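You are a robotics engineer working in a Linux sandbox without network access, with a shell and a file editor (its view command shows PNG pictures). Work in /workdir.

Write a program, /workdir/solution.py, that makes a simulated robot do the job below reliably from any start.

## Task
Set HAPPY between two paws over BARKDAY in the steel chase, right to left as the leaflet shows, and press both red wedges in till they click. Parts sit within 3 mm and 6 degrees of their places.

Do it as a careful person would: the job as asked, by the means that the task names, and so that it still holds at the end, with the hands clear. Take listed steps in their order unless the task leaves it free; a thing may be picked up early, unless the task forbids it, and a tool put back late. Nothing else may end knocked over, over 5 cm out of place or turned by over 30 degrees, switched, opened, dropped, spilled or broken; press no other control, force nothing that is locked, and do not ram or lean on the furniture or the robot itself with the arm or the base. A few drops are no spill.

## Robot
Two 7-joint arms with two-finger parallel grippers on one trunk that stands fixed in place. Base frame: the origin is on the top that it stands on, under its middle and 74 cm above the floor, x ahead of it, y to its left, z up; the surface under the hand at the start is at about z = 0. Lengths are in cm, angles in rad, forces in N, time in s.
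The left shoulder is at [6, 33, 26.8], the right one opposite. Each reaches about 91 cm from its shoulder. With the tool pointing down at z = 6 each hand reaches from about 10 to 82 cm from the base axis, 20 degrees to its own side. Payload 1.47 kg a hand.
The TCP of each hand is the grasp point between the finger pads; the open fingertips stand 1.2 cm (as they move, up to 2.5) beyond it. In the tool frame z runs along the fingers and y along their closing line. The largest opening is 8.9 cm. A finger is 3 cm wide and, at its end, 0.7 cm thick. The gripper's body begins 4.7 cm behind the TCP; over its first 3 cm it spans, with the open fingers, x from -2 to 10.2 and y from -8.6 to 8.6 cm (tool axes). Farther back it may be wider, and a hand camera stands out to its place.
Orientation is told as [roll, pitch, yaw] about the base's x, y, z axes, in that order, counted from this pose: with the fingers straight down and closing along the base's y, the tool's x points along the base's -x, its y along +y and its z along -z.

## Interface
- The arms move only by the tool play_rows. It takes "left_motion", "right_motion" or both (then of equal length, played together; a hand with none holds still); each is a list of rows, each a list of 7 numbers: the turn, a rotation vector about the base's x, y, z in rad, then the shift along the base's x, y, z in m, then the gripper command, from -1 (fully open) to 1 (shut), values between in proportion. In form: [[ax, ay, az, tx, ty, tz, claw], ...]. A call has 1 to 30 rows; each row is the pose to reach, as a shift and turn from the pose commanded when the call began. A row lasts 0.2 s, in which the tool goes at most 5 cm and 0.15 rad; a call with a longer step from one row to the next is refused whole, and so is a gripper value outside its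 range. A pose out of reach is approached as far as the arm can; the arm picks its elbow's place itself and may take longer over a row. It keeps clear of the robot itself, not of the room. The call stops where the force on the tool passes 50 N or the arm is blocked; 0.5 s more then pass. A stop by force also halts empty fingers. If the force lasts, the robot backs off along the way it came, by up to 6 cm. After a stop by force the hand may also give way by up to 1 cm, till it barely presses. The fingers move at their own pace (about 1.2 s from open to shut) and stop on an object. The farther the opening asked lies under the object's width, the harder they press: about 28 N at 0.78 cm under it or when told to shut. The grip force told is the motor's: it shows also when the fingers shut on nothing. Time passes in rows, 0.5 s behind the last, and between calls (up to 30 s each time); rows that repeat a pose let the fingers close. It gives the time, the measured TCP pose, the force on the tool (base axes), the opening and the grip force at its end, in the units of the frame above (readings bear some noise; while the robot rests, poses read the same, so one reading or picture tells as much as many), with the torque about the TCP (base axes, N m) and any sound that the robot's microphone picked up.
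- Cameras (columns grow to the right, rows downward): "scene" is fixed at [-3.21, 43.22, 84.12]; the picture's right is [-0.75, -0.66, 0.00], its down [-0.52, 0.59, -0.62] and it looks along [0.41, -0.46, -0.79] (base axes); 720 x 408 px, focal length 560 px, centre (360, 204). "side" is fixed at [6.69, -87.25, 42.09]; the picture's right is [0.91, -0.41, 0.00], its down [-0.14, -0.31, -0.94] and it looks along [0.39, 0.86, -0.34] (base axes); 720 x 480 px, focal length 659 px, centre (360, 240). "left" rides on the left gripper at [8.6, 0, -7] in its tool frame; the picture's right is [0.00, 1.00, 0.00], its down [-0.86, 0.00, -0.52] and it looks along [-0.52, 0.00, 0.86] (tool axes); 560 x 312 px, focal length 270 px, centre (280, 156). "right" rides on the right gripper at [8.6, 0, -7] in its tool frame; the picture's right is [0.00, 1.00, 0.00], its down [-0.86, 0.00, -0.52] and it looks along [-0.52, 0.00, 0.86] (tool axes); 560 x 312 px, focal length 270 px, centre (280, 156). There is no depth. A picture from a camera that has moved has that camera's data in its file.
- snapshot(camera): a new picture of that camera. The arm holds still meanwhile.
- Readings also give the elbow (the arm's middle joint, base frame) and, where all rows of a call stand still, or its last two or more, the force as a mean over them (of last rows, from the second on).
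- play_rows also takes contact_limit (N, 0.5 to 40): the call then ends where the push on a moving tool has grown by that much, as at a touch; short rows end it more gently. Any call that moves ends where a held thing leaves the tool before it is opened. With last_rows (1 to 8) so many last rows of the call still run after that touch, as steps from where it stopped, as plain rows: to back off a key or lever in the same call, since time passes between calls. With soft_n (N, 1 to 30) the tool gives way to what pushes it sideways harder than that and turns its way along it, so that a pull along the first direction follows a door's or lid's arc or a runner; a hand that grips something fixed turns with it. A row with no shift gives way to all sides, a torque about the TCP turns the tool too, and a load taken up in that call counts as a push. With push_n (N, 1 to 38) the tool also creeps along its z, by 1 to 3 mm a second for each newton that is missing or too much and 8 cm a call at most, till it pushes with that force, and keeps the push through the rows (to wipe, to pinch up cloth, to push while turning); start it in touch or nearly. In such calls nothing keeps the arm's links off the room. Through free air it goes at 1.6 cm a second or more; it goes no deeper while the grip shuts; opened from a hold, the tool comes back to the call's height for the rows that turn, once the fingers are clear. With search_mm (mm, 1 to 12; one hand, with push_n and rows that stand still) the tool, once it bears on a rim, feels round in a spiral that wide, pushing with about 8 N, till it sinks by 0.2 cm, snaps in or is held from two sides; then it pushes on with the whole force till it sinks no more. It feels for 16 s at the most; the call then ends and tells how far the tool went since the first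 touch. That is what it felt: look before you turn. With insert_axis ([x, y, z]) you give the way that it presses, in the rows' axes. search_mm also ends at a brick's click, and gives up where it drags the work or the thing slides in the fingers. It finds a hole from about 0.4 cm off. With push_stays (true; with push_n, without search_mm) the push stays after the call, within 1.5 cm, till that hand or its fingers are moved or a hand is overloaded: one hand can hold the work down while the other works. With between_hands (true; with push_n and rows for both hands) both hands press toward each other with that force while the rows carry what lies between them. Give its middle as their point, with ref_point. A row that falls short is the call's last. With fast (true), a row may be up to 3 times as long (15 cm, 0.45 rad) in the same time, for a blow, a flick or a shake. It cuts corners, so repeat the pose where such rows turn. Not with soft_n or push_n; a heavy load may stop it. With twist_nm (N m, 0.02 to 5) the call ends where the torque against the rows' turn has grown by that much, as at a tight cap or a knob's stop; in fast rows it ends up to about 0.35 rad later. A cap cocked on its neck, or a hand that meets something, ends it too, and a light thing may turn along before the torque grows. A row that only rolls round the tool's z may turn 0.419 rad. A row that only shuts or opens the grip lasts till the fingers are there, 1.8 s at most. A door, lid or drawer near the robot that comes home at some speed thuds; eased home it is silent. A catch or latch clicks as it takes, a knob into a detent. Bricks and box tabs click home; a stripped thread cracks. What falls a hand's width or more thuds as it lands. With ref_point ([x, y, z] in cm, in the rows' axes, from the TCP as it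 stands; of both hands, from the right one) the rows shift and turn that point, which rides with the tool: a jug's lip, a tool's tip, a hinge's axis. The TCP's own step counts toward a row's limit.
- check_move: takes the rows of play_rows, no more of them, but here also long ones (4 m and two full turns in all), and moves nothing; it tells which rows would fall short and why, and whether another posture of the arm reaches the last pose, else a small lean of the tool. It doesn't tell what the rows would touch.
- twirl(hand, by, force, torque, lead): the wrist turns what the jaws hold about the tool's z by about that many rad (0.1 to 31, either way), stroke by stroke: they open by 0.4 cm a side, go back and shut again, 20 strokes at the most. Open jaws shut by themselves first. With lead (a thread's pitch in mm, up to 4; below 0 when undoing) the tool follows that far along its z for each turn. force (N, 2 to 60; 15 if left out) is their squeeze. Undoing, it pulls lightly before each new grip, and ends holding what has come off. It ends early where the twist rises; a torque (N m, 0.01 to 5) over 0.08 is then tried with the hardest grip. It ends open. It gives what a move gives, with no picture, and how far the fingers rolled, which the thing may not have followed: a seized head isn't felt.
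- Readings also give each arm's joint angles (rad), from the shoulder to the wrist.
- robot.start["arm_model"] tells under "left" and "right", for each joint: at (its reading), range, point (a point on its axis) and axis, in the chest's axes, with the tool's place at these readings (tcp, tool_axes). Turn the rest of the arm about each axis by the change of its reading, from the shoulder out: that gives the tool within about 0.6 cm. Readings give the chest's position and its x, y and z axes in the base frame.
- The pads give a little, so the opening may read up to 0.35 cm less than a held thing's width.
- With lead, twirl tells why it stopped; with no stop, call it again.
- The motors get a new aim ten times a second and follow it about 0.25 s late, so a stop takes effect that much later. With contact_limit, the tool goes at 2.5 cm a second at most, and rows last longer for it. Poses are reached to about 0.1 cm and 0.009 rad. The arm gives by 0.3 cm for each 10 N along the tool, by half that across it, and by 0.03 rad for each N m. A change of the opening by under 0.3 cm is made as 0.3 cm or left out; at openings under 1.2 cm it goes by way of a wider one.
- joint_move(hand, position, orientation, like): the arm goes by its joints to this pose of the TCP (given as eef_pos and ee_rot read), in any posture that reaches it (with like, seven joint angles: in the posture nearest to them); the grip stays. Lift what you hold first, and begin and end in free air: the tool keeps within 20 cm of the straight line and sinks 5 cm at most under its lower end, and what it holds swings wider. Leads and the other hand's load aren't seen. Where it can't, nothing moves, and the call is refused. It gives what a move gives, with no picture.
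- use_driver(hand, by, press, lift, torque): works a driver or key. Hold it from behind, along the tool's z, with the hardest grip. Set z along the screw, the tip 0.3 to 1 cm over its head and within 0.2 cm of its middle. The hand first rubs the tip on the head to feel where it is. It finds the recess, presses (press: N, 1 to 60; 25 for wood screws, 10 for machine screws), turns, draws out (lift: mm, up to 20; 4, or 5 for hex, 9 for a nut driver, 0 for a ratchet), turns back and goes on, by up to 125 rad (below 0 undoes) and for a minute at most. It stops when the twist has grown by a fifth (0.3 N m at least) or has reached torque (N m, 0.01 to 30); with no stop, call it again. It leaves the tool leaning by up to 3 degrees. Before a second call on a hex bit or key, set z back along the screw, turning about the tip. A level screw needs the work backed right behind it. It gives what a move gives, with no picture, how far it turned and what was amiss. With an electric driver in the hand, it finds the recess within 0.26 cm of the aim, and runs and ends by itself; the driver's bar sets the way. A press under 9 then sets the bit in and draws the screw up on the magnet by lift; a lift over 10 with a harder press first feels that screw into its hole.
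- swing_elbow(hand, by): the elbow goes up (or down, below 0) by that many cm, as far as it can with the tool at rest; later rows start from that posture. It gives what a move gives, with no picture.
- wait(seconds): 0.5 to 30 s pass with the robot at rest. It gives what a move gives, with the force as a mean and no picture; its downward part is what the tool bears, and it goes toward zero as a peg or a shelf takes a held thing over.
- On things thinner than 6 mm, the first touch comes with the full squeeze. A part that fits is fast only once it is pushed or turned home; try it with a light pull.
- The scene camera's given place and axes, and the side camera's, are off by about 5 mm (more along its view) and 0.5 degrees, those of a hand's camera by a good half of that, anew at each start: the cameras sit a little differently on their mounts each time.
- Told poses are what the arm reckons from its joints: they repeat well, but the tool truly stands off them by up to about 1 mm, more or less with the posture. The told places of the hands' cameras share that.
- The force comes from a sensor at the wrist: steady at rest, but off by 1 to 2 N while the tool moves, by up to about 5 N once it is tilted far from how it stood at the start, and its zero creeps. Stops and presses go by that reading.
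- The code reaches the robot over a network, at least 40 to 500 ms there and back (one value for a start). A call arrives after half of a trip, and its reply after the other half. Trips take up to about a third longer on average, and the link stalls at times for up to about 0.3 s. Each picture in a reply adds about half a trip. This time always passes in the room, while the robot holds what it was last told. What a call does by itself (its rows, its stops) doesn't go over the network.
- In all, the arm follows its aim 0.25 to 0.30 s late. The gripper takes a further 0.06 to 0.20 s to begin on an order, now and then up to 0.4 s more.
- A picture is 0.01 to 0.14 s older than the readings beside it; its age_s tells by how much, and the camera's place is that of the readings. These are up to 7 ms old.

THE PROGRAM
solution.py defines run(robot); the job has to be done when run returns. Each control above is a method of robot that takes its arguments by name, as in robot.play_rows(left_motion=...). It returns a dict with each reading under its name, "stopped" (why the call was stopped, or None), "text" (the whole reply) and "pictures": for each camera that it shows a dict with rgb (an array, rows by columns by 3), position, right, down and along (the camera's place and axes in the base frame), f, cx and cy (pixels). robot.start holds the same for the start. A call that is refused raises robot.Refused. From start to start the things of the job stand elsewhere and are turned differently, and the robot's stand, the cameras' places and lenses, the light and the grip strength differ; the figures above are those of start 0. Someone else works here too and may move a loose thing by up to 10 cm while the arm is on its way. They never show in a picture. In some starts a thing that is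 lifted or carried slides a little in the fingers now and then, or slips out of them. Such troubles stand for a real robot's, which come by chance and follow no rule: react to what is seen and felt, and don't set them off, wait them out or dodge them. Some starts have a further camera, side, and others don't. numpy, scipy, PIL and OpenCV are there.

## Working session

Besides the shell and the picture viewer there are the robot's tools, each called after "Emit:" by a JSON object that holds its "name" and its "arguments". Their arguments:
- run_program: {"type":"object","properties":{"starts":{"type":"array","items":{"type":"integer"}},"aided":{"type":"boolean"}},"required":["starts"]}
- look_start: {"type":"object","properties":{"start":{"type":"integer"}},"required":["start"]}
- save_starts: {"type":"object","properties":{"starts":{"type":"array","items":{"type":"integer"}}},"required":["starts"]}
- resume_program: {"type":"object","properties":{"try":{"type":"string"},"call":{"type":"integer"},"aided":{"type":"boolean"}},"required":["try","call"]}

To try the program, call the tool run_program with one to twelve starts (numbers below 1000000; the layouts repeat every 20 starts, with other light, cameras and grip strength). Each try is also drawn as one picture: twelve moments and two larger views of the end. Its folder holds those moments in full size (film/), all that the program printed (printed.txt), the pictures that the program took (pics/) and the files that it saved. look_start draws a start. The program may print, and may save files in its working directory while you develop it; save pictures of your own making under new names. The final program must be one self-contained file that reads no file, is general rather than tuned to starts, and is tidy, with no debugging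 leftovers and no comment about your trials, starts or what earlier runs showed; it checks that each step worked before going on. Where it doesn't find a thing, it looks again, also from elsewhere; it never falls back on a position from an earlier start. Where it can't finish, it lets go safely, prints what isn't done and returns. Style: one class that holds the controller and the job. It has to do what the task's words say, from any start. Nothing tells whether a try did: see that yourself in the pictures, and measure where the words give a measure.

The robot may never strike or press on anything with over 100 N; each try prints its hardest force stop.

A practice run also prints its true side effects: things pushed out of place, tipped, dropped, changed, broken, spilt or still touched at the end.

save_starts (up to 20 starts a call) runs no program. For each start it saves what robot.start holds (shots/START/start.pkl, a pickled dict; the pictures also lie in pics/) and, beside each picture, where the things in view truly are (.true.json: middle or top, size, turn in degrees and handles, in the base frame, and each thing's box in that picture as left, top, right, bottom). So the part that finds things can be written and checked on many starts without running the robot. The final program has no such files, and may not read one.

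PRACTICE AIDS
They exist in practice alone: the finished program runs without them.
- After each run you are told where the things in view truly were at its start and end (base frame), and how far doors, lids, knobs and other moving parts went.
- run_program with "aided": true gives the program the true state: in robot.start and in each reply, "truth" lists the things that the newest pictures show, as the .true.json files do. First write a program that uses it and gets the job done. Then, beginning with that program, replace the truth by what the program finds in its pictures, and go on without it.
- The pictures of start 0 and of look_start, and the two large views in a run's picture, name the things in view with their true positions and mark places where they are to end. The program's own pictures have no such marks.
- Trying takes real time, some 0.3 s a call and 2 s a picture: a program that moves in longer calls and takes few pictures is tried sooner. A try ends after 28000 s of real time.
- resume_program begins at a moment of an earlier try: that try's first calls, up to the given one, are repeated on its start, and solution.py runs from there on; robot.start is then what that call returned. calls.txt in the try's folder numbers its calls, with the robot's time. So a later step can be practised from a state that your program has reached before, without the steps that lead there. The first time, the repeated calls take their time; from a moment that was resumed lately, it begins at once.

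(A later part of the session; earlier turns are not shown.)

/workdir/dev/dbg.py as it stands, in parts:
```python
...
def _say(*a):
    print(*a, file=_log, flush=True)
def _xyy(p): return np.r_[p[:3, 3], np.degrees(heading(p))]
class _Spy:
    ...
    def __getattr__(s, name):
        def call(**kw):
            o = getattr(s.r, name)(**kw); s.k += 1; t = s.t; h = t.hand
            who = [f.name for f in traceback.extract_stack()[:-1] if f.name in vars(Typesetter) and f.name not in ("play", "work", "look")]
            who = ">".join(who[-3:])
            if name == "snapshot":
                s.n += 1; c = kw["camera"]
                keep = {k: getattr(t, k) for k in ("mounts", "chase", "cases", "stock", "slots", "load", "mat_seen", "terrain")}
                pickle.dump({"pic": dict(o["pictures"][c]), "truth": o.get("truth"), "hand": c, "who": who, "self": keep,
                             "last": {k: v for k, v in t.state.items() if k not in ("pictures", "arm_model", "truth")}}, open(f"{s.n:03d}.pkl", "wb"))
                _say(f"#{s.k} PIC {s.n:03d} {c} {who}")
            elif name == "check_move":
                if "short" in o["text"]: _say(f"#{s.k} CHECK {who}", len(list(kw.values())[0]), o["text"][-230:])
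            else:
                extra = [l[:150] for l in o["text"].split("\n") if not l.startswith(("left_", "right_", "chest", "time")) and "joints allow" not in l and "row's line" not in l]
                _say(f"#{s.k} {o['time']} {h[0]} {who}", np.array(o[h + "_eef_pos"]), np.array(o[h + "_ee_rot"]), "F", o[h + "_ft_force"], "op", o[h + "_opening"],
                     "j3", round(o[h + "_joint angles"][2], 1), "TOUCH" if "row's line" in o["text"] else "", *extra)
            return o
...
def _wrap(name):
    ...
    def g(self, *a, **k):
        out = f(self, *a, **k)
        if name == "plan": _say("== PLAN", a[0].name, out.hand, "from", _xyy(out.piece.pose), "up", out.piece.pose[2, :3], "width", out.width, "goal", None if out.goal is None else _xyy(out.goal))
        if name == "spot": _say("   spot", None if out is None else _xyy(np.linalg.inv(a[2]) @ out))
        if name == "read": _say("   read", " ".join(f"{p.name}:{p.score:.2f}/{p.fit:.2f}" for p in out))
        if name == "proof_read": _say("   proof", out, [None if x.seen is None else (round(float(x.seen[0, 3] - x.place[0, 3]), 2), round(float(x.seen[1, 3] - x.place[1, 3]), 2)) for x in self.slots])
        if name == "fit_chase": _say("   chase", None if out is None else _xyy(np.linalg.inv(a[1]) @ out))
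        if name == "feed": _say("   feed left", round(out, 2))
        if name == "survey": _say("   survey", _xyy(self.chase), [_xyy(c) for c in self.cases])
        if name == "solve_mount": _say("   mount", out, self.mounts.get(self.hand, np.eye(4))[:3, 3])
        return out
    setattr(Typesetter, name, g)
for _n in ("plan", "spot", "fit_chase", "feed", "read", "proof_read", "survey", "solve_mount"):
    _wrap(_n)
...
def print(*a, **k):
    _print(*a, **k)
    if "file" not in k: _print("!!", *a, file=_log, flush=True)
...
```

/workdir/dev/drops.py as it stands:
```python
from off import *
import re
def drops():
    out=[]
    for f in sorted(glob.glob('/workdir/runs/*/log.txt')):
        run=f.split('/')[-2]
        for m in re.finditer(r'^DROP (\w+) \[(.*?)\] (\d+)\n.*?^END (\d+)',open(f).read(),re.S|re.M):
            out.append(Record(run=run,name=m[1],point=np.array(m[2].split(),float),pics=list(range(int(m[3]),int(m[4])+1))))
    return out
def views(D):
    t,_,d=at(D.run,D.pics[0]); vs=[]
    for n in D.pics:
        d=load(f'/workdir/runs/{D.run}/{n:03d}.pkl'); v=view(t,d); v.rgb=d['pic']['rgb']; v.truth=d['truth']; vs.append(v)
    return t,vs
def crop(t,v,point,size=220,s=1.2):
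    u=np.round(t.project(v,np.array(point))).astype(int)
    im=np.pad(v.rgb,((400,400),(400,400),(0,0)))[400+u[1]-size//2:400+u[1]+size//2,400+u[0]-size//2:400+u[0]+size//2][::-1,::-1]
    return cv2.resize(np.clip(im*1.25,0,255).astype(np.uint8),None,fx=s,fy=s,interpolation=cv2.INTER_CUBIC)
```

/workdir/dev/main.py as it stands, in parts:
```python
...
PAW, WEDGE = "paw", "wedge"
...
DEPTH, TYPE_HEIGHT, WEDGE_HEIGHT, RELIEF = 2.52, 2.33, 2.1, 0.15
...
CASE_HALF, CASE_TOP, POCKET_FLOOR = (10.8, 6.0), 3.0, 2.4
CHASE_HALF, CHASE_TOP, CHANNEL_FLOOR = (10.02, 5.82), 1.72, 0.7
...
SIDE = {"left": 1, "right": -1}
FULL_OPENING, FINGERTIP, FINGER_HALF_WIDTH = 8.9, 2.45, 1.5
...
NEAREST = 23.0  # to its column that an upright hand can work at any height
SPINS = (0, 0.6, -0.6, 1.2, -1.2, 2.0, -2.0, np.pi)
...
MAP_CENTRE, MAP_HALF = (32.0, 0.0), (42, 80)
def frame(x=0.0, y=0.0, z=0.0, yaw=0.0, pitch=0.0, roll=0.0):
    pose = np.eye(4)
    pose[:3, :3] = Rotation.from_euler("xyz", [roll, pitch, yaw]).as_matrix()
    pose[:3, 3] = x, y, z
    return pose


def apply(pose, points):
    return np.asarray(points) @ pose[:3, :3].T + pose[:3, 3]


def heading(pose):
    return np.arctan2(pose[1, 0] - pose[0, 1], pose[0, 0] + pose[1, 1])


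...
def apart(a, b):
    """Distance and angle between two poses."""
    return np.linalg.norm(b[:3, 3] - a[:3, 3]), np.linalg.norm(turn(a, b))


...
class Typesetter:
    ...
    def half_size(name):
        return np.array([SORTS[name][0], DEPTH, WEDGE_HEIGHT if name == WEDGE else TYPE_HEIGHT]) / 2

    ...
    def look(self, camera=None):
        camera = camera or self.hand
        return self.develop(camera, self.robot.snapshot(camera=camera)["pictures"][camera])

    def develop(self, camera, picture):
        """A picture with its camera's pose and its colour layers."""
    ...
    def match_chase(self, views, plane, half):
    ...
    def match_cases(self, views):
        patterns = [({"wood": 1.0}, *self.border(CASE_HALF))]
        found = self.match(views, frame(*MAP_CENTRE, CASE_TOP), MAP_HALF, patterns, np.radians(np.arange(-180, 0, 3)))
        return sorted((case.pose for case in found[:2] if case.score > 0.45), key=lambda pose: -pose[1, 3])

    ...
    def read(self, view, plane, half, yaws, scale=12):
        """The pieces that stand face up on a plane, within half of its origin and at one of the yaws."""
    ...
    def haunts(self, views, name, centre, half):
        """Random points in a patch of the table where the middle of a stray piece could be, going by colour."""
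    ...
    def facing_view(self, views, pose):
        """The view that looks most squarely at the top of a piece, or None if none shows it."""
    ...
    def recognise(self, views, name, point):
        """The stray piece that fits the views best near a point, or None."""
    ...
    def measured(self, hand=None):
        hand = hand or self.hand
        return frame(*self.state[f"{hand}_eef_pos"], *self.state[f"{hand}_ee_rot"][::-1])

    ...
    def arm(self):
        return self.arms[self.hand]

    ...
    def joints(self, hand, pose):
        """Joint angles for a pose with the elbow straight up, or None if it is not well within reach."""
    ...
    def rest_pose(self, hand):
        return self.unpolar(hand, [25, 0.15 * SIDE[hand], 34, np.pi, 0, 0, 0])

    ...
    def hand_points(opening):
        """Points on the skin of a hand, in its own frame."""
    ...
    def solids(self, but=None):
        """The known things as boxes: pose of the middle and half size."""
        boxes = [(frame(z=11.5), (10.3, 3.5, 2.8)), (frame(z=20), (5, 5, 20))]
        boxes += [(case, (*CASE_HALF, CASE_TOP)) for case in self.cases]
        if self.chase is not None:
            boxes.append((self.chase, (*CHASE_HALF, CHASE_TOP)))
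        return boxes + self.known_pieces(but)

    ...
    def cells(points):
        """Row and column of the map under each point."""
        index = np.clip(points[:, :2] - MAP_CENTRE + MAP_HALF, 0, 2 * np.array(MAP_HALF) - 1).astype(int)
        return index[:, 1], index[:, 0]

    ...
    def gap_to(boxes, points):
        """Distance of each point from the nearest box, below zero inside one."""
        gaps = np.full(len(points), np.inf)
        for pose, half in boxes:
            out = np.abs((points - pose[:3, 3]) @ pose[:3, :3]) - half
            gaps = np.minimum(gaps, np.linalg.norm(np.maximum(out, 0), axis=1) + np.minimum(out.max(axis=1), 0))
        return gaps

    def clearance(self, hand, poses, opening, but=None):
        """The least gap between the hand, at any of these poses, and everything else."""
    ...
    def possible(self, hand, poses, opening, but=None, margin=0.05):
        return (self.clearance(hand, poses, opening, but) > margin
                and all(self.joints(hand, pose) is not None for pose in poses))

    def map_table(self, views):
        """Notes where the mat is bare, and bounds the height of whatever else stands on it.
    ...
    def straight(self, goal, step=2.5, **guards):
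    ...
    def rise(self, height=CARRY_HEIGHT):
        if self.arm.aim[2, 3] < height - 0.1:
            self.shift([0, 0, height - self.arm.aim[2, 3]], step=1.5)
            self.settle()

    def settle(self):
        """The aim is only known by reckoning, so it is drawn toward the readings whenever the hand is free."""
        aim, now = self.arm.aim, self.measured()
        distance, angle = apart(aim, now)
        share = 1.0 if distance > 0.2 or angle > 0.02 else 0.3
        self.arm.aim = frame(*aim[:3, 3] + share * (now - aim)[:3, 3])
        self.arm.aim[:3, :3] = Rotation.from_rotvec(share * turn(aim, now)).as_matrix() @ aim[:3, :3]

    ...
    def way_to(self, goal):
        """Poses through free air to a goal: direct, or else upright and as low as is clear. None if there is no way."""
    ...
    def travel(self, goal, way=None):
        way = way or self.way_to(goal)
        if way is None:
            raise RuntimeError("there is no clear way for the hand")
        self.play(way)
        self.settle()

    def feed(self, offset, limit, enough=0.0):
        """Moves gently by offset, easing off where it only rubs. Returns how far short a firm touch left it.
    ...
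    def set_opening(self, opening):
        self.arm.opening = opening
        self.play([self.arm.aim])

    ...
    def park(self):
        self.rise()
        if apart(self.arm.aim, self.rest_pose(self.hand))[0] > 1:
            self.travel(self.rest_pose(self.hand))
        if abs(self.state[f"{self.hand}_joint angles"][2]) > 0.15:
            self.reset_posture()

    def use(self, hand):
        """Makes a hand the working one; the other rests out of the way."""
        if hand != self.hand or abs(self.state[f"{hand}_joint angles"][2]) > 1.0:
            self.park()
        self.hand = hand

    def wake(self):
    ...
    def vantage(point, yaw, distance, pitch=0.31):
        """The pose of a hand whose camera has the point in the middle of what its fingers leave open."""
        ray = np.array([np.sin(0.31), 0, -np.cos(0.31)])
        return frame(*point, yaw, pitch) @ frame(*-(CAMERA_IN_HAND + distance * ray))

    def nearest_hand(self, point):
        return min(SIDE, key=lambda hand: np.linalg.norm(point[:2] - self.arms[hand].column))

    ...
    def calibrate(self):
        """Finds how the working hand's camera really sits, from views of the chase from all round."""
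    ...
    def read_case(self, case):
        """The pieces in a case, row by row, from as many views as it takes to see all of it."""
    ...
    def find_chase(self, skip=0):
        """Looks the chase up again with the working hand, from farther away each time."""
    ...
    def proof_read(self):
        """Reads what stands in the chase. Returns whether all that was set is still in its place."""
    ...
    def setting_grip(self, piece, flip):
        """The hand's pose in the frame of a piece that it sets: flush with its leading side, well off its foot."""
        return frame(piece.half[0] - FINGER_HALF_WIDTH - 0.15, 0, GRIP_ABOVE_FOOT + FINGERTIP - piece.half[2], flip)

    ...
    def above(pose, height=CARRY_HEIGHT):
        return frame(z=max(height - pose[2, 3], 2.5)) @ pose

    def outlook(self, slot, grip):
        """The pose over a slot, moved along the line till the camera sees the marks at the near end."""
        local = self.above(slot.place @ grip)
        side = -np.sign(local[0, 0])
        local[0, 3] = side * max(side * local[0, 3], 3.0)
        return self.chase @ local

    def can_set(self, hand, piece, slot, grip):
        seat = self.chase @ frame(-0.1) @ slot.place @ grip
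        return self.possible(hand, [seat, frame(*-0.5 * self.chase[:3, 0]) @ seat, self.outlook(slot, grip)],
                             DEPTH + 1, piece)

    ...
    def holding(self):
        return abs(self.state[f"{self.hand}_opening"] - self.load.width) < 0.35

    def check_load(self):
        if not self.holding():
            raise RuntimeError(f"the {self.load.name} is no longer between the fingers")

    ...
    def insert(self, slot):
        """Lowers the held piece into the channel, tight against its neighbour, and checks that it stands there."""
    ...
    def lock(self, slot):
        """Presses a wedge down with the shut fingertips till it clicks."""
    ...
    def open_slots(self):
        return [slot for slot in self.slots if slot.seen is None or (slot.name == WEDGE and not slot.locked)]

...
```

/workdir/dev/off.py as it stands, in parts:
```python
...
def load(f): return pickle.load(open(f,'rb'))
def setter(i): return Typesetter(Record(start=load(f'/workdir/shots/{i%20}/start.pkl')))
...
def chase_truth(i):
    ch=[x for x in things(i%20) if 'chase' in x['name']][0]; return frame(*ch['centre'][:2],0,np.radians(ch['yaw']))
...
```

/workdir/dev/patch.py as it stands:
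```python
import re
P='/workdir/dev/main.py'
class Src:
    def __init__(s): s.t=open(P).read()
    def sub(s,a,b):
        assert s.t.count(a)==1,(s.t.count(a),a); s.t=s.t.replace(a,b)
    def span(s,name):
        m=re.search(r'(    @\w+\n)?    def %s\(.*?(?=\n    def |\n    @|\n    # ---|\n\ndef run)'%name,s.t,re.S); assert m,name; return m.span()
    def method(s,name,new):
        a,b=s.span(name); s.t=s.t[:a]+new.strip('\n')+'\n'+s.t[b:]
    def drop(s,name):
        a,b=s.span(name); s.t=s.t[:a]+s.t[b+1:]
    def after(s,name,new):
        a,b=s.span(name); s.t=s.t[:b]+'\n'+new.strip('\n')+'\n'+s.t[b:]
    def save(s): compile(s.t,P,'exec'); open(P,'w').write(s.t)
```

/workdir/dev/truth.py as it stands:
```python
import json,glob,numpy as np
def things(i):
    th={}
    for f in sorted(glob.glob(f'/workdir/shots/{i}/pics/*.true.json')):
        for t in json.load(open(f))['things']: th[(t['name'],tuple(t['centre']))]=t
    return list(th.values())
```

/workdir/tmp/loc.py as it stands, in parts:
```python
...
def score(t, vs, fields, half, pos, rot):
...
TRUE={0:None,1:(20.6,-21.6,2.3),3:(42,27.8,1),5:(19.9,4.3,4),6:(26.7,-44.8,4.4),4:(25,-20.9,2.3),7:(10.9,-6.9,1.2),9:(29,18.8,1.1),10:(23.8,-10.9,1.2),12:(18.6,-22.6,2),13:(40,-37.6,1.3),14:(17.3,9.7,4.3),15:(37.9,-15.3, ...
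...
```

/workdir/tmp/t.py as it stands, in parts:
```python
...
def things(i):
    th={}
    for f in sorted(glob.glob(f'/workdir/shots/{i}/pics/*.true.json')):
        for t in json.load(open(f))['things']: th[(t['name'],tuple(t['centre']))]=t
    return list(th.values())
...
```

```bash
cd /workdir; export PYTHONPATH=dev:$PYTHONPATH; python - <<'EOF'
from patch import Src
s=Src()
s.sub('''from itertools import product
''','''from collections import Counter
from itertools import islice, product
''')
s.sub('''ATTEMPTS = 8
''','''LEANS = (0, 0.2, -0.2, 0.38, -0.38, 0.52, -0.52, 0.8)  # above 0 the camera goes up
ATTEMPTS = 10
''')
s.sub('''        self.slot = None

''','''        self.slot = None
        self.handled = Record(name=None, pose=frame(*MAP_CENTRE))
        self.tried = Counter()

''')
s.sub('''        self.mounts = {}
''','''        self.mounts = {}
        self.overview = []
''')
s.sub('''                slot = Record(name=name, half=half, place=frame(x, y, CHANNEL_FLOOR + half[2]),
                              seen=None, locked=False, tried=[])
''','''                slot = Record(name=name, half=half, place=frame(x, y, CHANNEL_FLOOR + half[2]), seen=None, locked=False)
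''')
s.after('half_size','''
    def piece(self, name, pose, score=1.0, upright=True):
        """upright: it stands level and its face has been read."""
        return Record(name=name, half=self.half_size(name), pose=pose, score=score, upright=upright)
''')
s.sub('''hits.append(Record(name=name, half=self.half_size(name), pose=pose, score=score[row, column]))''',
      '''hits.append(self.piece(name, pose, score[row, column]))''')
s.sub('''        shown = coloured = 0
''','''        shown = coloured = np.zeros(len(points))
''')
s.sub('''points[(coloured > 0.7 * shown) & (coloured >= min(3, len(views) - 1))]''','''points[coloured > 0.7 * shown]''')
s.sub('''chase - (CHASE_TOP - CHANNEL_FLOOR), points[:, 2]]''','''chase - TYPE_HEIGHT, points[:, 2]]''')
s.sub('''        piece = Record(name=name, half=self.half_size(name), pose=pose)
        view = self.facing_view(views, pose)
        if view and pose[2, 2] > 0.7:
            found = self.read(view, pose @ frame(z=-piece.half[2]), (0.3, 0.3), np.arange(4) * np.pi / 2)
            piece = next((other for other in found if apart(other.pose, pose)[0] < 0.7), piece)
        piece.score = score
        return piece
''','''        if score < 0.58:
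            return None

        up = np.abs(pose[2, :3]).argmax()
        half, normal = self.half_size(name), pose[:3, up] * np.sign(pose[2, up])
        on_mat = pose[2, 3] < half[up] + 0.25
        if normal[2] > (0.95 if on_mat else 0.994):
            pose[:3, :3] = Rotation.align_vectors([[0, 0, 1]], [normal])[0].as_matrix() @ pose[:3, :3]
            pose[2, 3] = half[up] if on_mat else pose[2, 3]
        view = self.facing_view(views, pose)
        if view and pose[2, 2] > 0.999:
            for piece in self.read(view, pose @ frame(z=-half[2]), (0.3, 0.3), np.arange(4) * np.pi / 2):
                if apart(piece.pose, pose)[0] < 0.7:
                    return piece
        return self.piece(name, pose, score, upright=False)
''')
s.method('view_of','''
    def view_of(self, point, yaws, distance, pitches=(0.31, 0.0)):
        """A picture of a point by the working hand, from the first of the yaws that it can take."""
        for farther, yaw, pitch in product((0, 6, 12), yaws, pitches):
            pose = self.vantage(point, yaw, distance + farther, pitch)
            way = self.possible(self.hand, [pose], self.arm.opening + 2, self.load, 1.0) and self.way_to(pose)
            if way:
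                self.travel(pose, way)
                view = self.look()
                self.map_table([view])
                return view
        return None

    def views_round(self, point):
        """Close pictures of a point from four sides and from above, with both hands if one cannot take them."""
        views, slanted = [], (-0.35, -0.1)
        for hand in sorted(SIDE, key=lambda hand: abs(self.polar(hand, frame(*point))[0] - 33)):
            self.use(hand)
            self.set_opening(FULL_OPENING)
            rounds = [(0.8, slanted), (2.35, slanted), (3.1, (0.31, 0.0)), (3.9, slanted), (5.5, slanted)]
            if self.polar(hand, self.arm.aim)[3] > np.pi:
                rounds.reverse()
            for twist, pitches in rounds:
                yaw = self.polar(hand, frame(*point))[1] + twist
                views += filter(None, [self.view_of(point, (yaw, yaw + 0.35, yaw - 0.35), 19, pitches)])
            if len(views) >= len(rounds):
                break
        return views
''')
s.method('survey','''
    def survey(self, fewest):
        """Finds the chase and the two cases from above, with more views for as long as one is missing."""
        views = self.overview = []
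        for x, y in ((28, 13), (30, 26), (38, 8), (22, 4)):
            for hand in sorted(SIDE, key=lambda hand: hand != self.hand):
                self.use(hand)
                self.set_opening(FULL_OPENING)
                for yaw in (0, -0.7 * SIDE[hand], 0.7 * SIDE[hand]):
                    pose = frame(x, y * SIDE[hand], 38, yaw, 0.35)
                    way = self.possible(hand, [pose], FULL_OPENING) and self.way_to(pose)
                    if way:
                        self.travel(pose, way)
                        break
                views.append(self.look())
            chase = self.match_chase(views, frame(*MAP_CENTRE), MAP_HALF)
            self.cases = self.match_cases(views)
            if chase.score > 0.7 and len(self.cases) == 2 and len(views) >= fewest:
                break
        if chase.score < 0.5:
            raise RuntimeError("the chase is not to be seen")
        self.chase = chase.pose
        self.mat_seen[:] = False
        self.map_table(views)
''')
s.method('take_stock','''
    def take_stock(self):
        """Reads the cases and the chase anew. The piece last handled may lie askew, so it is left to the hunt."""
        stood, self.stock = [piece for piece in self.stock if self.on_mat(piece)], []
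        order = sorted(range(len(self.cases)), key=lambda k: self.nearest_hand(self.cases[k][:3, 3]) != self.hand)
        found = {k: self.read_case(self.cases[k]) for k in order}
        self.stock = [piece for k in sorted(found) for piece in found[k]]
        if self.handled.name:
            self.proof_read()
        self.stock = stood + [piece for piece in self.stock if piece.name != self.handled.name
                              or np.linalg.norm((piece.pose - self.handled.pose)[:2, 3]) > 3]

    @staticmethod
    def on_mat(piece):
        return piece.upright and piece.pose[2, 3] < 1.5

    def missing(self):
        """The sorts of which fewer are in stock than are still needed; the one last handled first."""
        needed = Counter(slot.name for slot in self.slots if slot.seen is None)
        short = needed - Counter(piece.name for piece in self.stock)
        return sorted(short, key=lambda name: name != self.handled.name)

    def hunt(self, name):
        """Looks closely where the last piece was handled, then wherever the survey showed the right colour."""
        last = np.r_[self.handled.pose[:2, 3], 2.0]
        places = self.haunts(self.overview, name, MAP_CENTRE, MAP_HALF)
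        by_case = np.maximum(2.5 - self.gap_to(self.case_boxes(), places), 0)
        cost = np.linalg.norm(places - last, axis=1) + 12 * by_case + 3 * self.terrain[self.cells(places)]
        places = np.vstack([last, places[np.argsort(cost)]])
        for _ in range(9):
            piece = self.recognise(self.views_round(places[0]), name, places[0])
            if piece:
                return piece
            places = places[np.abs(places - places[0]).max(axis=1) > 5]
            if not len(places):
                break
        raise RuntimeError(f"the {name} is not to be found")
''')
s.sub('''        cases = self.gap_to([(case, (*CASE_HALF, CASE_TOP)) for case in self.cases], points)
''','''        cases = self.gap_to(self.case_boxes(), points)
''')
s.sub('''(5, 5, 20))]
        boxes += [(case, (*CASE_HALF, CASE_TOP)) for case in self.cases]
''','''(5, 5, 20)), *self.case_boxes()]
''')
s.sub('''    def known_pieces(self''','''    def case_boxes(self):
        return [(case, (*CASE_HALF, CASE_TOP)) for case in self.cases]

    def known_pieces(self''')
s.sub('''        for slot in self.slots:
            slot.seen = None
''','''        for slot in filled:
            slot.seen = slot.seen if slot.locked else None
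''')
s.sub('''                spare += [piece] * (not places)
''','''                if not places:
                    spare.append(piece)
''')
s.after('outlook','''
    def can_take(self, hand, piece, grip, width):
        """Whether a hand can reach round a piece, and shut on it without catching another."""
        pose = piece.pose @ grip
        return (self.clearance(hand, [pose], width - 0.4, piece) > 0
                and self.possible(hand, [pose, self.above(pose)], width + PLAY, piece))
''')
s.sub('''CARRY_HEIGHT = 10.5
''','''PLAY = 1.0  # by which the fingers stand wider than the piece that they take or leave
CARRY_HEIGHT = 10.5
''')
s.sub('''DEPTH + 1, piece)

    def plan_setting''','''DEPTH + PLAY, piece)

    def plan_setting''')
s.method('plan_setting','''
    def plan_setting(self, piece, slot):
        """The best hand and grip that take a piece straight to its slot, or None."""
        def cost(plan):
            ends = np.array([self.polar(plan.hand, pose @ plan.grip) for pose in (piece.pose, self.chase @ slot.place)])
            strain = np.maximum(np.abs(ends[:, 3] - np.pi) - 2.4, 0).sum()
            return (ends[:, 0].max() / 8 + np.ptp(ends[:, 3]) + 3 * strain + (plan.hand != self.hand)
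                    + 4 * self.tried[plan.kind])

        plans = [Record(hand=hand, kind=(hand, 1, sign), piece=piece, grip=self.setting_grip(piece, flip), width=DEPTH,
                        goal=None) for hand in SIDE for sign, flip in ((1, 0), (-1, np.pi))]
        for plan in sorted(plans, key=cost):
            if self.can_take(plan.hand, piece, plan.grip, DEPTH) and self.can_set(plan.hand, piece, slot, plan.grip):
                return plan
        return None
''')
s.method('free_spots','''
    def free_spots(self, piece):
        """Places on the bare mat that have room all round and lie well away from the robot; the best first."""
        room = cv2.distanceTransform(np.uint8(self.mat_seen), cv2.DIST_L2, 5)
        spots = np.array([(x, y, 1.0) for x in range(15, 56) for y in range(-54, 55)])
        room = np.minimum(room[self.cells(spots)], self.gap_to(self.solids(piece), spots))
        radius = np.min([np.linalg.norm(spots[:, :2] - arm.column, axis=1) for arm in self.arms.values()], axis=0)
        to_chase, to_piece, to_post = (np.linalg.norm(spots - pose[:3, 3], axis=1)
                                       for pose in (self.chase, piece.pose, frame()))
        cost = to_chase + 0.3 * to_piece + 2 * np.maximum(25 - to_post, 0) - 5 * np.minimum(room, 7)
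        chosen = []
        for k in np.argsort(cost):
            if room[k] > 3.5 and radius[k] > NEAREST and all(np.linalg.norm(spots[k, :2] - s) > 3.5 for s in chosen):
                chosen.append(spots[k, :2])
        return chosen[:20]
''')
s.method('holds','''
    def landing(self, piece, grip, face):
        """The pose over the origin in which a held piece is let go, so that its face ends up (1), aside (0) or down.

        Where the hand cannot lean far enough, the piece is left tipped a little and falls the rest of the way.
        """
        slack = 0.12 if piece.name == WEDGE else 0.33
        ups = [up @ grip[:3, :3] for up in (*np.eye(3), *-np.eye(3)) if up[2] == face]
        for level in sorted((-np.arctan2(x, z) for x, y, z in ups if abs(y) < 0.5), key=abs):
            pose = frame(pitch=level + np.clip(np.clip(level, -0.53, 0.75) - level, -slack, slack))
            pose[:3, :3] = pose[:3, :3] @ grip[:3, :3].T
            pose[2, 3] = np.abs(pose[2, :3]) @ piece.half
            if apply(pose @ grip, self.hand_points(DEPTH))[:, 2].min() > 0.15:
                return pose
        return None

    def holds(self, piece, face):
        """The ways to take a piece as it lies and to leave it with its face as given, the plainest first."""
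        hands = sorted(SIDE, key=lambda hand: self.polar(hand, piece.pose)[0])
        ways = [(lean, (hand, axis, sign)) for lean, axis, sign, hand in product(LEANS, (1, 0, 2), (1, -1), hands)
                if abs(piece.pose[2, axis]) < 0.6]
        for lean, kind in sorted(ways, key=lambda way: self.tried[way[1]]):
            hand, axis, sign = kind
            x, y, z = sign * piece.pose[:3, axis]
            square = np.linalg.inv(piece.pose) @ frame(*piece.pose[:3, 3], np.arctan2(-x, y), roll=np.arcsin(z))
            for depth, shift in product((0.3, 0, -0.3, -0.5), (0, 0.3, -0.3, 0.7, -0.7)):
                grip, width = square @ frame(pitch=lean) @ frame(shift, 0, FINGERTIP - depth), 2 * piece.half[axis]
                landing = self.landing(piece, grip, face)
                if landing is not None and self.can_take(hand, piece, grip, width):
                    yield Record(hand=hand, kind=kind, piece=piece, grip=grip, width=width, landing=landing)
                    break

    def goals(self, piece, plans):
        """The plans with each of their goals on the mat that the hand can reach, the best spots first."""
        for spot, spin, plan in product(self.free_spots(piece) if plans else [], SPINS, plans):
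            plan.goal = frame(*spot, yaw=heading(piece.pose @ plan.grip) + spin) @ plan.landing
            pose = plan.goal @ plan.grip
            if self.possible(plan.hand, [pose, self.above(pose)], plan.width + PLAY, piece, 0.1):
                yield plan
''')
s.method('plan_relay','''
    def plan_relay(self, piece, slot):
        """A way to stand a piece on the mat so that it can be set from there, or else to turn it toward that."""
        for plan in self.goals(piece, list(islice(self.holds(piece, 1), 8))):
            stood = self.piece(piece.name, frame(*plan.goal[:2, 3], piece.half[2], heading(plan.goal)))
            stock, self.stock = self.stock, self.others(piece)
            settable = self.plan_setting(stood, slot)
            self.stock = stock
            if settable:
                return plan
        for face in () if piece.upright else (0, -1):
            for plan in self.goals(piece, list(islice(self.holds(piece, face), 8))):
                return plan
        return None

    def others(self, piece):
        return [other for other in self.stock if other is not piece]
''')
s.method('plan','''
    def plan(self, slot):
        for piece in self.stock:
            if piece.name == slot.name:
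                plan = self.plan_setting(piece, slot) or self.plan_relay(piece, slot)
                if plan:
                    return plan
        raise RuntimeError(f"no {slot.name} is within reach")
''')
s.sub('''[(piece.pose, piece.half) for piece in self.stock if piece is not but]''','''[(piece.pose, piece.half) for piece in self.others(but)]''')
s.method('pick','''
    def pick(self, plan):
        piece = plan.piece
        self.tried[plan.kind] += 1
        self.use(plan.hand)
        self.arm.opening = plan.width + PLAY
        self.travel(self.above(piece.pose @ plan.grip))
        self.stock, self.handled, self.overview = self.others(piece), piece, []
        if piece.upright:
            seen = self.spot(self.look(), piece, piece.pose)
            if seen is None:
                raise RuntimeError(f"the {piece.name} is not where it was")
            piece.pose = seen
        self.straight(frame(z=2.2) @ piece.pose @ plan.grip, step=1.5)
        if self.feed([0, 0, -2.2], 5) > 0.15:
            raise RuntimeError(f"the fingers met something over the {piece.name}")
        self.set_opening(0)
        piece.width = plan.width if piece.upright else np.clip(self.opening, 1.3, 3.0)
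        self.load, piece.grip = piece, plan.grip
        self.check_load()
        self.straight(self.above(self.arm.aim), step=1.2)
        self.check_load()
''')
s.sub('''    def polar(self''','''    @property
    def opening(self):
        return self.state[f"{self.hand}_opening"]

    def polar(self''')
s.sub('''abs(self.state[f"{self.hand}_opening"] - self.load.width)''','''abs(self.opening - self.load.width)''')
s.method('release','''
    def release(self):
        piece, self.load = self.load, None
        piece.pose = self.arm.aim @ np.linalg.inv(piece.grip)
        self.set_opening(piece.width + PLAY)
        self.straight(self.above(self.arm.aim), step=1.5)
        self.settle()
''')
s.method('put_down','''
    def put_down(self, goal):
        """Leaves the held piece on the mat. One that was not upright has to be looked at again."""
        piece = self.load
        self.travel(self.above(goal @ piece.grip))
        self.check_load()
        self.straight(frame(z=3.5) @ goal @ piece.grip)
        if self.feed([0, 0, -3.9], 3, enough=3.9) > 1.7:
            self.mat_seen[self.cells(goal[None, :3, 3])] = False
            raise RuntimeError("the spot on the mat is not free")
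        self.release()
        piece.pose = goal
        if piece.upright:
            self.stock.insert(0, piece)
''')
s.method('put_aside','''
    def put_aside(self):
        """Leaves the held piece on the nearest free spot that its grip allows."""
        piece = self.load
        piece.pose = self.arm.aim @ np.linalg.inv(piece.grip)
        for face in (1, 0, -1):
            plan = Record(hand=self.hand, grip=piece.grip, width=piece.width,
                          landing=self.landing(piece, piece.grip, face))
            if plan.landing is not None and next(self.goals(piece, [plan]), None):
                self.put_down(plan.goal)
                return
        raise RuntimeError("there is no free spot on the mat")
''')
s.method('advance','''
    def round_up(self):
        """Finds the pieces that have strayed and stands them face up on the mat."""
        for _ in range(8):
            names = self.missing()
            if not names:
                return
            piece = self.hunt(names[0])
            self.stock.insert(0, piece)
            if piece.name in names and not self.on_mat(piece):
                plan = self.plan_relay(piece, next(slot for slot in self.open_slots() if slot.name == piece.name))
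                if plan is None:
                    raise RuntimeError(f"the {piece.name} lies where the fingers cannot take it")
                self.pick(plan)
                self.put_down(plan.goal)
        raise RuntimeError("a piece will not stand face up")

    def fill(self, slot):
        """Brings a piece to a slot, by way of the mat if no single grip will do."""
        self.slot, slot.locked = slot, False
        for _ in range(3):
            plan = self.plan(slot)
            self.pick(plan)
            if plan.goal is None:
                self.insert(slot)
                self.tried.clear()
                return
            self.put_down(plan.goal)
        raise RuntimeError(f"no grip takes the {slot.name} to its place")
''')
s.sub('''        top = CHANNEL_FLOOR + WEDGE_HEIGHT + FINGERTIP
''','''        self.slot, top = slot, CHANNEL_FLOOR + WEDGE_HEIGHT + FINGERTIP
''')
s.method('free_hand','''
    def free_hand(self):
        """Gets the working hand empty and clear of the table."""
        if self.load and not self.holding():
            self.load.pose, self.load = self.measured(), None
        if not self.load and self.arm.opening == 0:
            self.set_opening(min(max(self.opening, DEPTH) + PLAY, FULL_OPENING))
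        self.rise()
        if self.load:
            self.find_chase()
            self.put_aside()
''')
s.method('get_bearings','''
    def get_bearings(self, attempt):
        self.survey(min(2 + 2 * attempt, 8))
        for hand in sorted(SIDE, key=lambda hand: hand != self.hand):
            if hand not in self.mounts:
                self.use(hand)
                self.calibrate()
        self.take_stock()
''')
s.method('work','''
    def compose(self):
        """Sets and locks whatever is still open. Returns whether the chase then reads right."""
        self.round_up()
        for slot in self.slots:
            if slot.seen is None:
                self.fill(slot)
            if slot.name == WEDGE and not slot.locked:
                self.lock(slot)
        return self.proof_read()

    def work(self):
        self.wake()
        for attempt in range(ATTEMPTS):
            try:
                self.free_hand()
                self.get_bearings(attempt)
                if self.compose():
                    break
            except (RuntimeError, self.robot.Refused) as trouble:
                print(f"Taking stock again: {trouble}")
        self.park()
        for slot in self.open_slots():
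            print(f"Not done: the {slot.name} in line {1 if slot.place[1, 3] > 0 else 2}")
''')
s.save()
EOF
python - <<'EOF'
p='/workdir/dev/dbg.py'; t=open(p).read()
t=t.replace('''        if name == "plan": _say("== PLAN", a[0].name, out.hand, "from", _xyy(out.piece.pose), "up", out.piece.pose[2, :3], "width", out.width, "goal", None if out.goal is None else _xyy(out.goal))
''','''        if name == "recognise": _say("== SEEK", a[1], "at", a[2], len(a[0]), "views ->", out and (out.name, round(float(out.score), 2), _xyy(out.pose), "up", out.pose[2, :3], out.upright))
''')
t=t.replace('''        out = f(self, *a, **k)
''','''        if name == "pick":
            q = a[0]; lean = lambda p: np.round(self.polar(q.hand, p @ q.grip)[[0, 3, 4, 5]], 2)
            _say("== PLAN", q.piece.name, q.kind, "from", _xyy(q.piece.pose), "up", q.piece.pose[2, :3], lean(q.piece.pose), "goal", *([None] if q.goal is None else [_xyy(q.goal), "up", q.goal[2, :3], lean(q.goal)]))
        out = f(self, *a, **k)
''')
t=t.replace('("plan", "spot",','("pick", "recognise", "spot",').replace('"mat_seen", "terrain")','"mat_seen", "terrain", "handled")')
open(p,'w').write(t)
EOF
cat > tmp/pl.py <<'EOF'
import sys; sys.path.insert(0,'/workdir/tmp')
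from loc import *
TRUE[0]=(13.5,-10.5,1.2)
ks=[int(a) for a in sys.argv[1:]]
for k,D in enumerate(drops()):
    if k==18 or (ks and k not in ks): continue
    t,vs=views(D)
    for p in t.stock: p.upright=True
    pt=np.array(TRUE[k])+[2,-2,0] if TRUE.get(k) else D.point
    p=t.recognise(vs,D.name,pt)
    if p is None: print(k,None); continue
    t.stock.insert(0,p); t.map_table(vs)
    slot=t.slots[9]; t0=time.time()
    q=t.plan_relay(p,slot)
    lean = lambda P: np.round(t.polar(q.hand, P @ q.grip)[[0, 3, 4, 5]], 2)
    print(k,p.name,p.upright,p.pose[:3,3],'up',p.pose[2,:3],'%.0fs'%(time.time()-t0),q and (q.kind,lean(p.pose),'->',q.goal[:3,3],q.goal[2,:3],lean(q.goal)))
EOF
(python tmp/pl.py 0 1 2 3 4 5 6 7 8 9 > tmp/o1.txt 2>&1 &) ; python tmp/pl.py 10 11 12 13 14 15 16 17 19 > tmp/o2.txt 2>&1; sleep 25; cat tmp/o1.txt tmp/o2.txt | sed 's/array//g'
```

```text
0 W False [ 11.64 -11.81   1.35] up [-1. -0.  0.] 1s (('left', 1, -1), ([45.45,  3.46,  0.  , -0.  ]), '->', ([ 34.  , -12.  ,   1.54]), ([-0.32, -0.  ,  0.95]), ([51.54,  2.41,  0.  ,  1.24]))
1 B False [ 20.68 -21.7    2.36] up [-0.02 -0.42  0.91] 2s (('left', 0, 1), ([56.67,  4.5 , -0.02,  0.  ]), '->', ([ 34.  , -12.  ,   1.17]), ([-0.,  0.,  1.]), ([52.56,  4.22,  0.  ,  0.44]))
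2 F False [30.59  3.4   1.17] up [ 0.  0. -1.] 1s (('right', 0, 1), ([43.71,  0.78,  0.  , -0.  ]), '->', ([34.  , -7.  ,  1.57]), ([-0.  , -0.95, -0.32]), ([39.27,  0.96,  0.  ,  1.24]))
3 P False [42.15 27.92  1.17] up [-0. -0. -1.] 1s (('right', 1, -1), ([70.23,  0.68,  0.  , -0.2 ]), '->', ([34.  , -7.  ,  1.28]), ([-0.95,  0.  , -0.32]), ([39.36,  0.92, -0.  ,  1.04]))
4 R False [ 25.03 -21.     2.52] up [0.06 0.69 0.72] 1s (('left', 0, 1), ([57.38,  1.52,  0.06,  0.  ]), '->', ([ 34.  , -12.  ,   1.42]), ([0.  , 0.23, 0.97]), ([52.72,  1.32,  0.  , -0.53]))
5 A False [19.92  4.44  3.99] up [0.01 0.9  0.43] 1s (('right', 0, -1), ([39.96,  3.89, -0.01,  0.  ]), '->', ([34.  , -9.  ,  1.51]), ([0.  , 0.32, 0.95]), ([36.43,  4.44, -0.  ,  0.79]))
6 D False [ 26.73 -44.67   4.4 ] up [ 0. -1.  0.] 1s (('right', 0, 1), ([23.41,  5.07,  0.  , -0.38]), '->', ([ 34.  , -12.  ,   1.51]), ([ 0.  , -0.32,  0.95]), ([33.59,  4.  , -0.  ,  0.86]))
7 paw False [10.91 -6.89  1.15] up [-1. -0. -0.] 2s (('left', 1, 1), ([40.85,  2.88, -0.  ,  0.  ]), '->', ([31.  , 11.  ,  1.15]), ([-1.,  0.,  0.]), ([33.68,  2.17, -0.  , -0.  ]))
8 O False [28.82 -5.32  1.87] up [-1. -0. -0.] 1s (('left', 1, -1), ([44.3 ,  5.26,  0.  , -0.2 ]), '->', ([33.  , 10.  ,  1.46]), ([-0.32,  0.  ,  0.95]), ([36.08,  5.01, -0.  ,  1.04]))
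9 Y False [28.95 18.92  1.05] up [1. 0. 0.] 1s (('left', 2, 1), ([26.92,  0.64,  0.  ,  0.  ]), '->', ([31.  , 11.  ,  1.05]), ([ 1., -0., -0.]), ([33.3 ,  0.81, -0.  ,  0.  ]))
10 Y False [ 23.88 -10.75   1.17] up [-0.  0. -1.] 1s (('right', 1, 1), ([29.25,  2.92,  0.  , -0.2 ]), '->', ([33.  , 10.  ,  1.37]), ([ 0.95,  0.  , -0.32]), ([49.8 ,  2.17,  0.  ,  1.04]))
11 W True [11.12 20.11  1.16] up [-0. -0.  1.] 2s (('left', 0, -1), ([14.15,  1.15,  0.  ,  0.52]), '->', ([31.  , 11.  ,  1.16]), ([0., 0., 1.]), ([33.87,  0.71, -0.  ,  0.52]))
12 B False [ 18.56 -22.65   2.03] up [ 0.    0.99 -0.11] 1s (('right', 0, -1), ([17.26,  2.55, -0.  , -0.52]), '->', ([ 31.  , -19.  ,   1.51]), ([0.  , 0.32, 0.95]), ([27.56,  2.01,  0.  ,  0.83]))
13 Y False [ 39.85 -37.55   1.26] up [-0. -1. -0.] 1s (('right', 0, 1), ([34.86,  3.64, -0.  , -0.38]), '->', ([ 31.  , -19.  ,   1.51]), ([ 0.  , -0.32,  0.95]), ([27.57,  4.29,  0.  ,  0.86]))
14 A True [17.31  9.67  4.27] up [-0. -0.  1.] 0s (('left', 1, 1), ([25.92,  5.81, -0.  , -0.  ]), '->', ([28.  , -1.  ,  1.17]), ([0., 0., 1.]), ([40.49,  5.69,  0.  , -0.  ]))
15 A False [ 37.76 -15.43   1.17] up [ 0.  0. -1.] 1s (('left', 1, -1), ([57.94,  1.67, -0.  ,  0.  ]), '->', ([35.  , -3.  ,  1.42]), ([-0.95, -0.  , -0.32]), ([45.16,  2.13, -0.  ,  1.24]))
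16 A True [ 21.93 -13.18   2.93] up [-0. -0.  1.] 32s None
17 F False [14.74 -6.08  1.26] up [ 0.  1. -0.] 12s (('right', 0, 1), ([28.32,  5.46,  0.  , -0.  ]), '->', ([35.  , -3.  ,  1.26]), ([-0.,  1.,  0.]), ([41.75,  5.92,  0.  , -0.  ]))
19 wedge True [25.08 -7.8   1.05] up [0. 0. 1.] 0s (('right', 1, 1), ([31.63,  0.72,  0.  ,  0.  ]), '->', ([35.  , -3.  ,  1.05]), ([-0., -0.,  1.]), ([41.75,  0.84,  0.  ,  0.  ]))
```

```bash
cd /workdir; export PYTHONPATH=dev:$PYTHONPATH; python - <<'EOF'
from patch import Src
s=Src()
s.sub('''            pose = frame(pitch=level + np.clip(np.clip(level, -0.53, 0.75) - level, -slack, slack))
''','''            lean = level + np.clip(np.clip(level, -0.53, 0.75) - level, -slack, slack)
            pose = frame(pitch=lean)
''')
s.sub('''            if apply(pose @ grip, self.hand_points(DEPTH))[:, 2].min() > 0.15:''','''            if lean < 1 and apply(pose @ grip, self.hand_points(DEPTH))[:, 2].min() > 0.15:''')
s.save()
EOF
python - <<'EOF'
import sys; sys.path.insert(0,'/workdir/tmp')
from loc import *
D=drops()[16]; t,vs=views(D); t.map_table(vs)
slot=t.slots[9]; p=t.piece('A',frame(35,-3,1.17))
for hand in SIDE:
    for flip in (0,np.pi):
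        g=t.setting_grip(p,flip); seat=t.chase@frame(-.1)@slot.place@g
        print(hand,flip,t.polar(hand,seat)[:4],[ (round(t.clearance(hand,[q],DEPTH+1),2),t.joints(hand,q) is not None) for q in (seat,frame(*-0.5*t.chase[:3,0])@seat,t.outlook(slot,g))])
print([None if s.seen is None else s.seen[:2,3] for s in t.slots])
EOF
```

```text
left 0 [59.46 -1.23  4.37  6.1 ] [(np.float64(0.2), False), (np.float64(0.2), False), (np.float64(4.61), False)]
left 3.141592653589793 [59.46 -1.23  4.37  2.96] [(np.float64(0.2), True), (np.float64(0.2), True), (np.float64(-0.31), True)]
right 0 [22.24  0.46  4.37  4.41] [(np.float64(0.2), False), (np.float64(0.2), True), (np.float64(5.13), True)]
right 3.141592653589793 [22.24  0.46  4.37  1.27] [(np.float64(0.2), False), (np.float64(0.2), True), (np.float64(5.13), True)]
[array([7.04, 2.38]), array([4.81, 2.42]), array([2.68, 2.4 ]), array([0.64, 2.41]), array([-1.28,  2.38]), None, None, None, None, None, None, None, None, None, None, None]
```

```bash
cd /workdir; grep -l "plan" tmp/t*.py; for f in $(grep -l "plan" tmp/t[0-9].py | tail -1); do cat $f; done
```

```text
(no output)
```

```bash
cd /workdir; export PYTHONPATH=dev:$PYTHONPATH; cat > dev/plans.py <<'EOF'
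"""offline planning of all 16 slots in each layout, from true places and the start pictures' table map"""
from off import *
def world(i, jitter=0):
    t=setter(i); th=things(i%20); t.chase=chase_truth(i)
    st=load(f'/workdir/shots/{i%20}/start.pkl')
    P=[]
    for x in th:
        n=x['name']
        if 'chase' in n: continue
        name=WEDGE if 'wedge' in n else PAW if 'paw' in n else n.split()[1].upper()
        P.append(t.piece(name,frame(*x['centre'][:2],POCKET_FLOOR+t.half_size(name)[2],np.radians(x['yaw']))))
    vs=[]
    for c in ('scene','side'):
        if c in st['pictures']:
            t.open_part=lambda v,c,shape: np.ones(shape,np.float32)
            vs.append(t.develop(c,st['pictures'][c]))
    t.cases=[]
    for side in (1,-1):
        g=[p for p in P if (p.pose[1,3]-t.chase[1,3])*side>0]
        R=frame(yaw=heading(g[0].pose)); L=apply(np.linalg.inv(R),[p.pose[:3,3] for p in g]); c=R@frame(*(L.min(0)+L.max(0))[:2]/2); t.cases.append(c)
        for x,y in product((-8.4,-4.2,0,4.2,8.4),(-3,3)):
            q=c@frame(x,y,3.56)
            if all(apart(q,p.pose)[0]>2 for p in P): P.append(t.piece('W',q))
    for x in P:
        if x.name=='W' and sum(p.name==WEDGE for p in P)<2 and x.pose[1,3]<t.chase[1,3]: pass
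    t.stock=P
    rows,cols=np.indices(t.mat_seen.shape); X=cols+MAP_CENTRE[0]-MAP_HALF[0]+.5; Y=rows-MAP_HALF[1]+.5
    t.mat_seen=(X>-5)&(np.abs(Y)<70)&~((X>t.chase[0,3]+12)&(np.abs(Y-t.chase[1,3])<22))&(Y>t.chase[1,3]-45)
    t.map_table([])
    for h in SIDE: t.arms[h].aim=t.rest_pose(h)
    return t
if __name__=='__main__':
  for i in [int(a) for a in sys.argv[1:]]:
    t=world(i); out=[]; t0=time.time()
    for k,slot in enumerate(t.slots):
        opts=''.join(str(int(t.can_set(h,None,slot,t.setting_grip(slot,f)))) for h in SIDE for f in (0,np.pi))
        if not any(p.name==slot.name for p in t.stock): out.append(f'{slot.name}[{opts}]?'); slot.seen=slot.place; continue
        try:
            q=t.plan(slot); t.stock=t.others(q.piece); slot.seen=slot.place
            out.append(f"{slot.name}[{opts}]"+('' if q.goal is None else '*'))
        except RuntimeError as e:
            out.append(f'{slot.name}[{opts}]FAIL'); slot.seen=slot.place
    print(i,' '.join(out),'%.0fs'%(time.time()-t0),flush=True)
EOF
(python dev/plans.py 0 1 2 3 4 5 6 7 8 9 > tmp/o1.txt 2>&1 &) ; python dev/plans.py 10 11 12 13 14 15 16 17 18 19 > tmp/o2.txt 2>&1; sleep 10; cat tmp/o1.txt tmp/o2.txt
```

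```text
0 paw[1111] H[1111] A[1111] P[1111] P[1111] Y[1111] paw[1111] B[1111] A[1111] R[1111] K[1111] D[1111] A[1111] Y[1111] wedge[1111] wedge[1111]? 0s
1 paw[1111] H[1111] A[1111] P[1111] P[1111] Y[1111] paw[1111] B[1111] A[1111] R[1111] K[1111] D[1111] A[1111] Y[1111] wedge[1111] wedge[1111]? 0s
2 paw[1111] H[1111]* A[1111] P[1111] P[1111] Y[1111] paw[1111] B[1111] A[1111] R[1111] K[1111] D[1111] A[1111] Y[1111] wedge[1111] wedge[0101]? 2s
3 paw[1111] H[1111]* A[1111] P[1111]* P[1111] Y[1111] paw[1111] B[1111] A[1111] R[1111]* K[1111] D[1111] A[1111]* Y[1111]* wedge[1111] wedge[1111]? 9s
4 paw[1111] H[1111] A[1111] P[1011] P[1000]* Y[1000]* paw[1000]* B[1111] A[1111] R[1111]* K[1111]* D[1111] A[1111] Y[1111]* wedge[1000]* wedge[1100]? 10s
5 paw[1101] H[1101] A[1101] P[1101] P[1101] Y[1111] paw[1111] B[1111] A[1111] R[1111] K[1111] D[1111] A[1111] Y[1111] wedge[1111] wedge[1111]? 0s
6 paw[1111] H[1111] A[1111] P[1111] P[1111] Y[1111] paw[1111] B[1111] A[1111] R[1111]* K[1111]* D[1111] A[1111] Y[1111]* wedge[1111] wedge[0101]? 6s
7 paw[1111] H[1111]* A[1111] P[1111]* P[1111] Y[1111]* paw[1111] B[1111]* A[1111] R[1111] K[1111]* D[1111] A[1111]* Y[1111]* wedge[1111]* wedge[1111]? 13s
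8 paw[0111] H[1111] A[1111] P[1111]* P[1111] Y[1111] paw[1111] B[0111] A[0111] R[0111]* K[0111] D[0111] A[0111] Y[0111]* wedge[1111] wedge[0111]? 4s
9 paw[1111] H[1111] A[1111] P[1111] P[1111] Y[1111] paw[1111] B[1111] A[1111] R[1111] K[1111] D[1111] A[1111] Y[1111] wedge[1111] wedge[1111]? 0s
10 paw[1111] H[1111] A[1111] P[1111] P[1111] Y[1111] paw[1111] B[1111] A[1111] R[1111] K[1111] D[1111] A[1111] Y[1111] wedge[1111] wedge[1011]? 0s
11 paw[1111] H[1111] A[1111] P[1111] P[1111] Y[1111] paw[1111] B[1111] A[1111] R[1111] K[1111] D[1111] A[1111] Y[1111] wedge[1111] wedge[1111]? 0s
12 paw[0100] H[0100]* A[0111] P[1111] P[1111]* Y[1111] paw[1111]* B[0000]FAIL A[0100] R[0100]* K[0100]* D[0100]* A[0110]* Y[0110]* wedge[1111] wedge[0110]? 40s
13 paw[1011] H[1011] A[1011] P[1011] P[1011] Y[1011] paw[1011]* B[0000]FAIL A[0000]FAIL R[0000]FAIL K[0011] D[0011]* A[0011] Y[0011] wedge[1011] wedge[0011]? 114s
14 paw[1111] H[1111] A[1111] P[1111] P[1111] Y[1111] paw[1111] B[1101] A[1101] R[1101] K[1101] D[1101] A[1101] Y[1111] wedge[1111] wedge[1111]? 0s
15 paw[1110] H[1110] A[1110] P[1110] P[1110] Y[1110] paw[1110] B[1111] A[1111] R[1111] K[1111] D[1111] A[1111] Y[1111] wedge[0100] wedge[1111]? 0s
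16 paw[1111] H[1111] A[1111] P[1111] P[1111] Y[1111] paw[1111] B[1111] A[1111] R[1111] K[1111] D[1111] A[1111] Y[1111] wedge[1111] wedge[1111]? 0s
17 paw[1011] H[1111] A[1111] P[1111] P[1111] Y[1111] paw[1111] B[1011] A[1111] R[1111] K[1111] D[1111] A[1111] Y[1111] wedge[1111] wedge[1111]? 0s
18 paw[1111] H[1111] A[1111] P[1111] P[1111] Y[1111] paw[1111] B[1111] A[1111] R[1111]* K[1111] D[1011] A[1011] Y[1011]* wedge[1111] wedge[1011]? 3s
19 paw[1111] H[1111] A[1111] P[1111] P[1111] Y[1111] paw[1111] B[1111] A[1111] R[1111] K[1111]* D[1111] A[1111] Y[1111] wedge[1111] wedge[0101]? 2s
```

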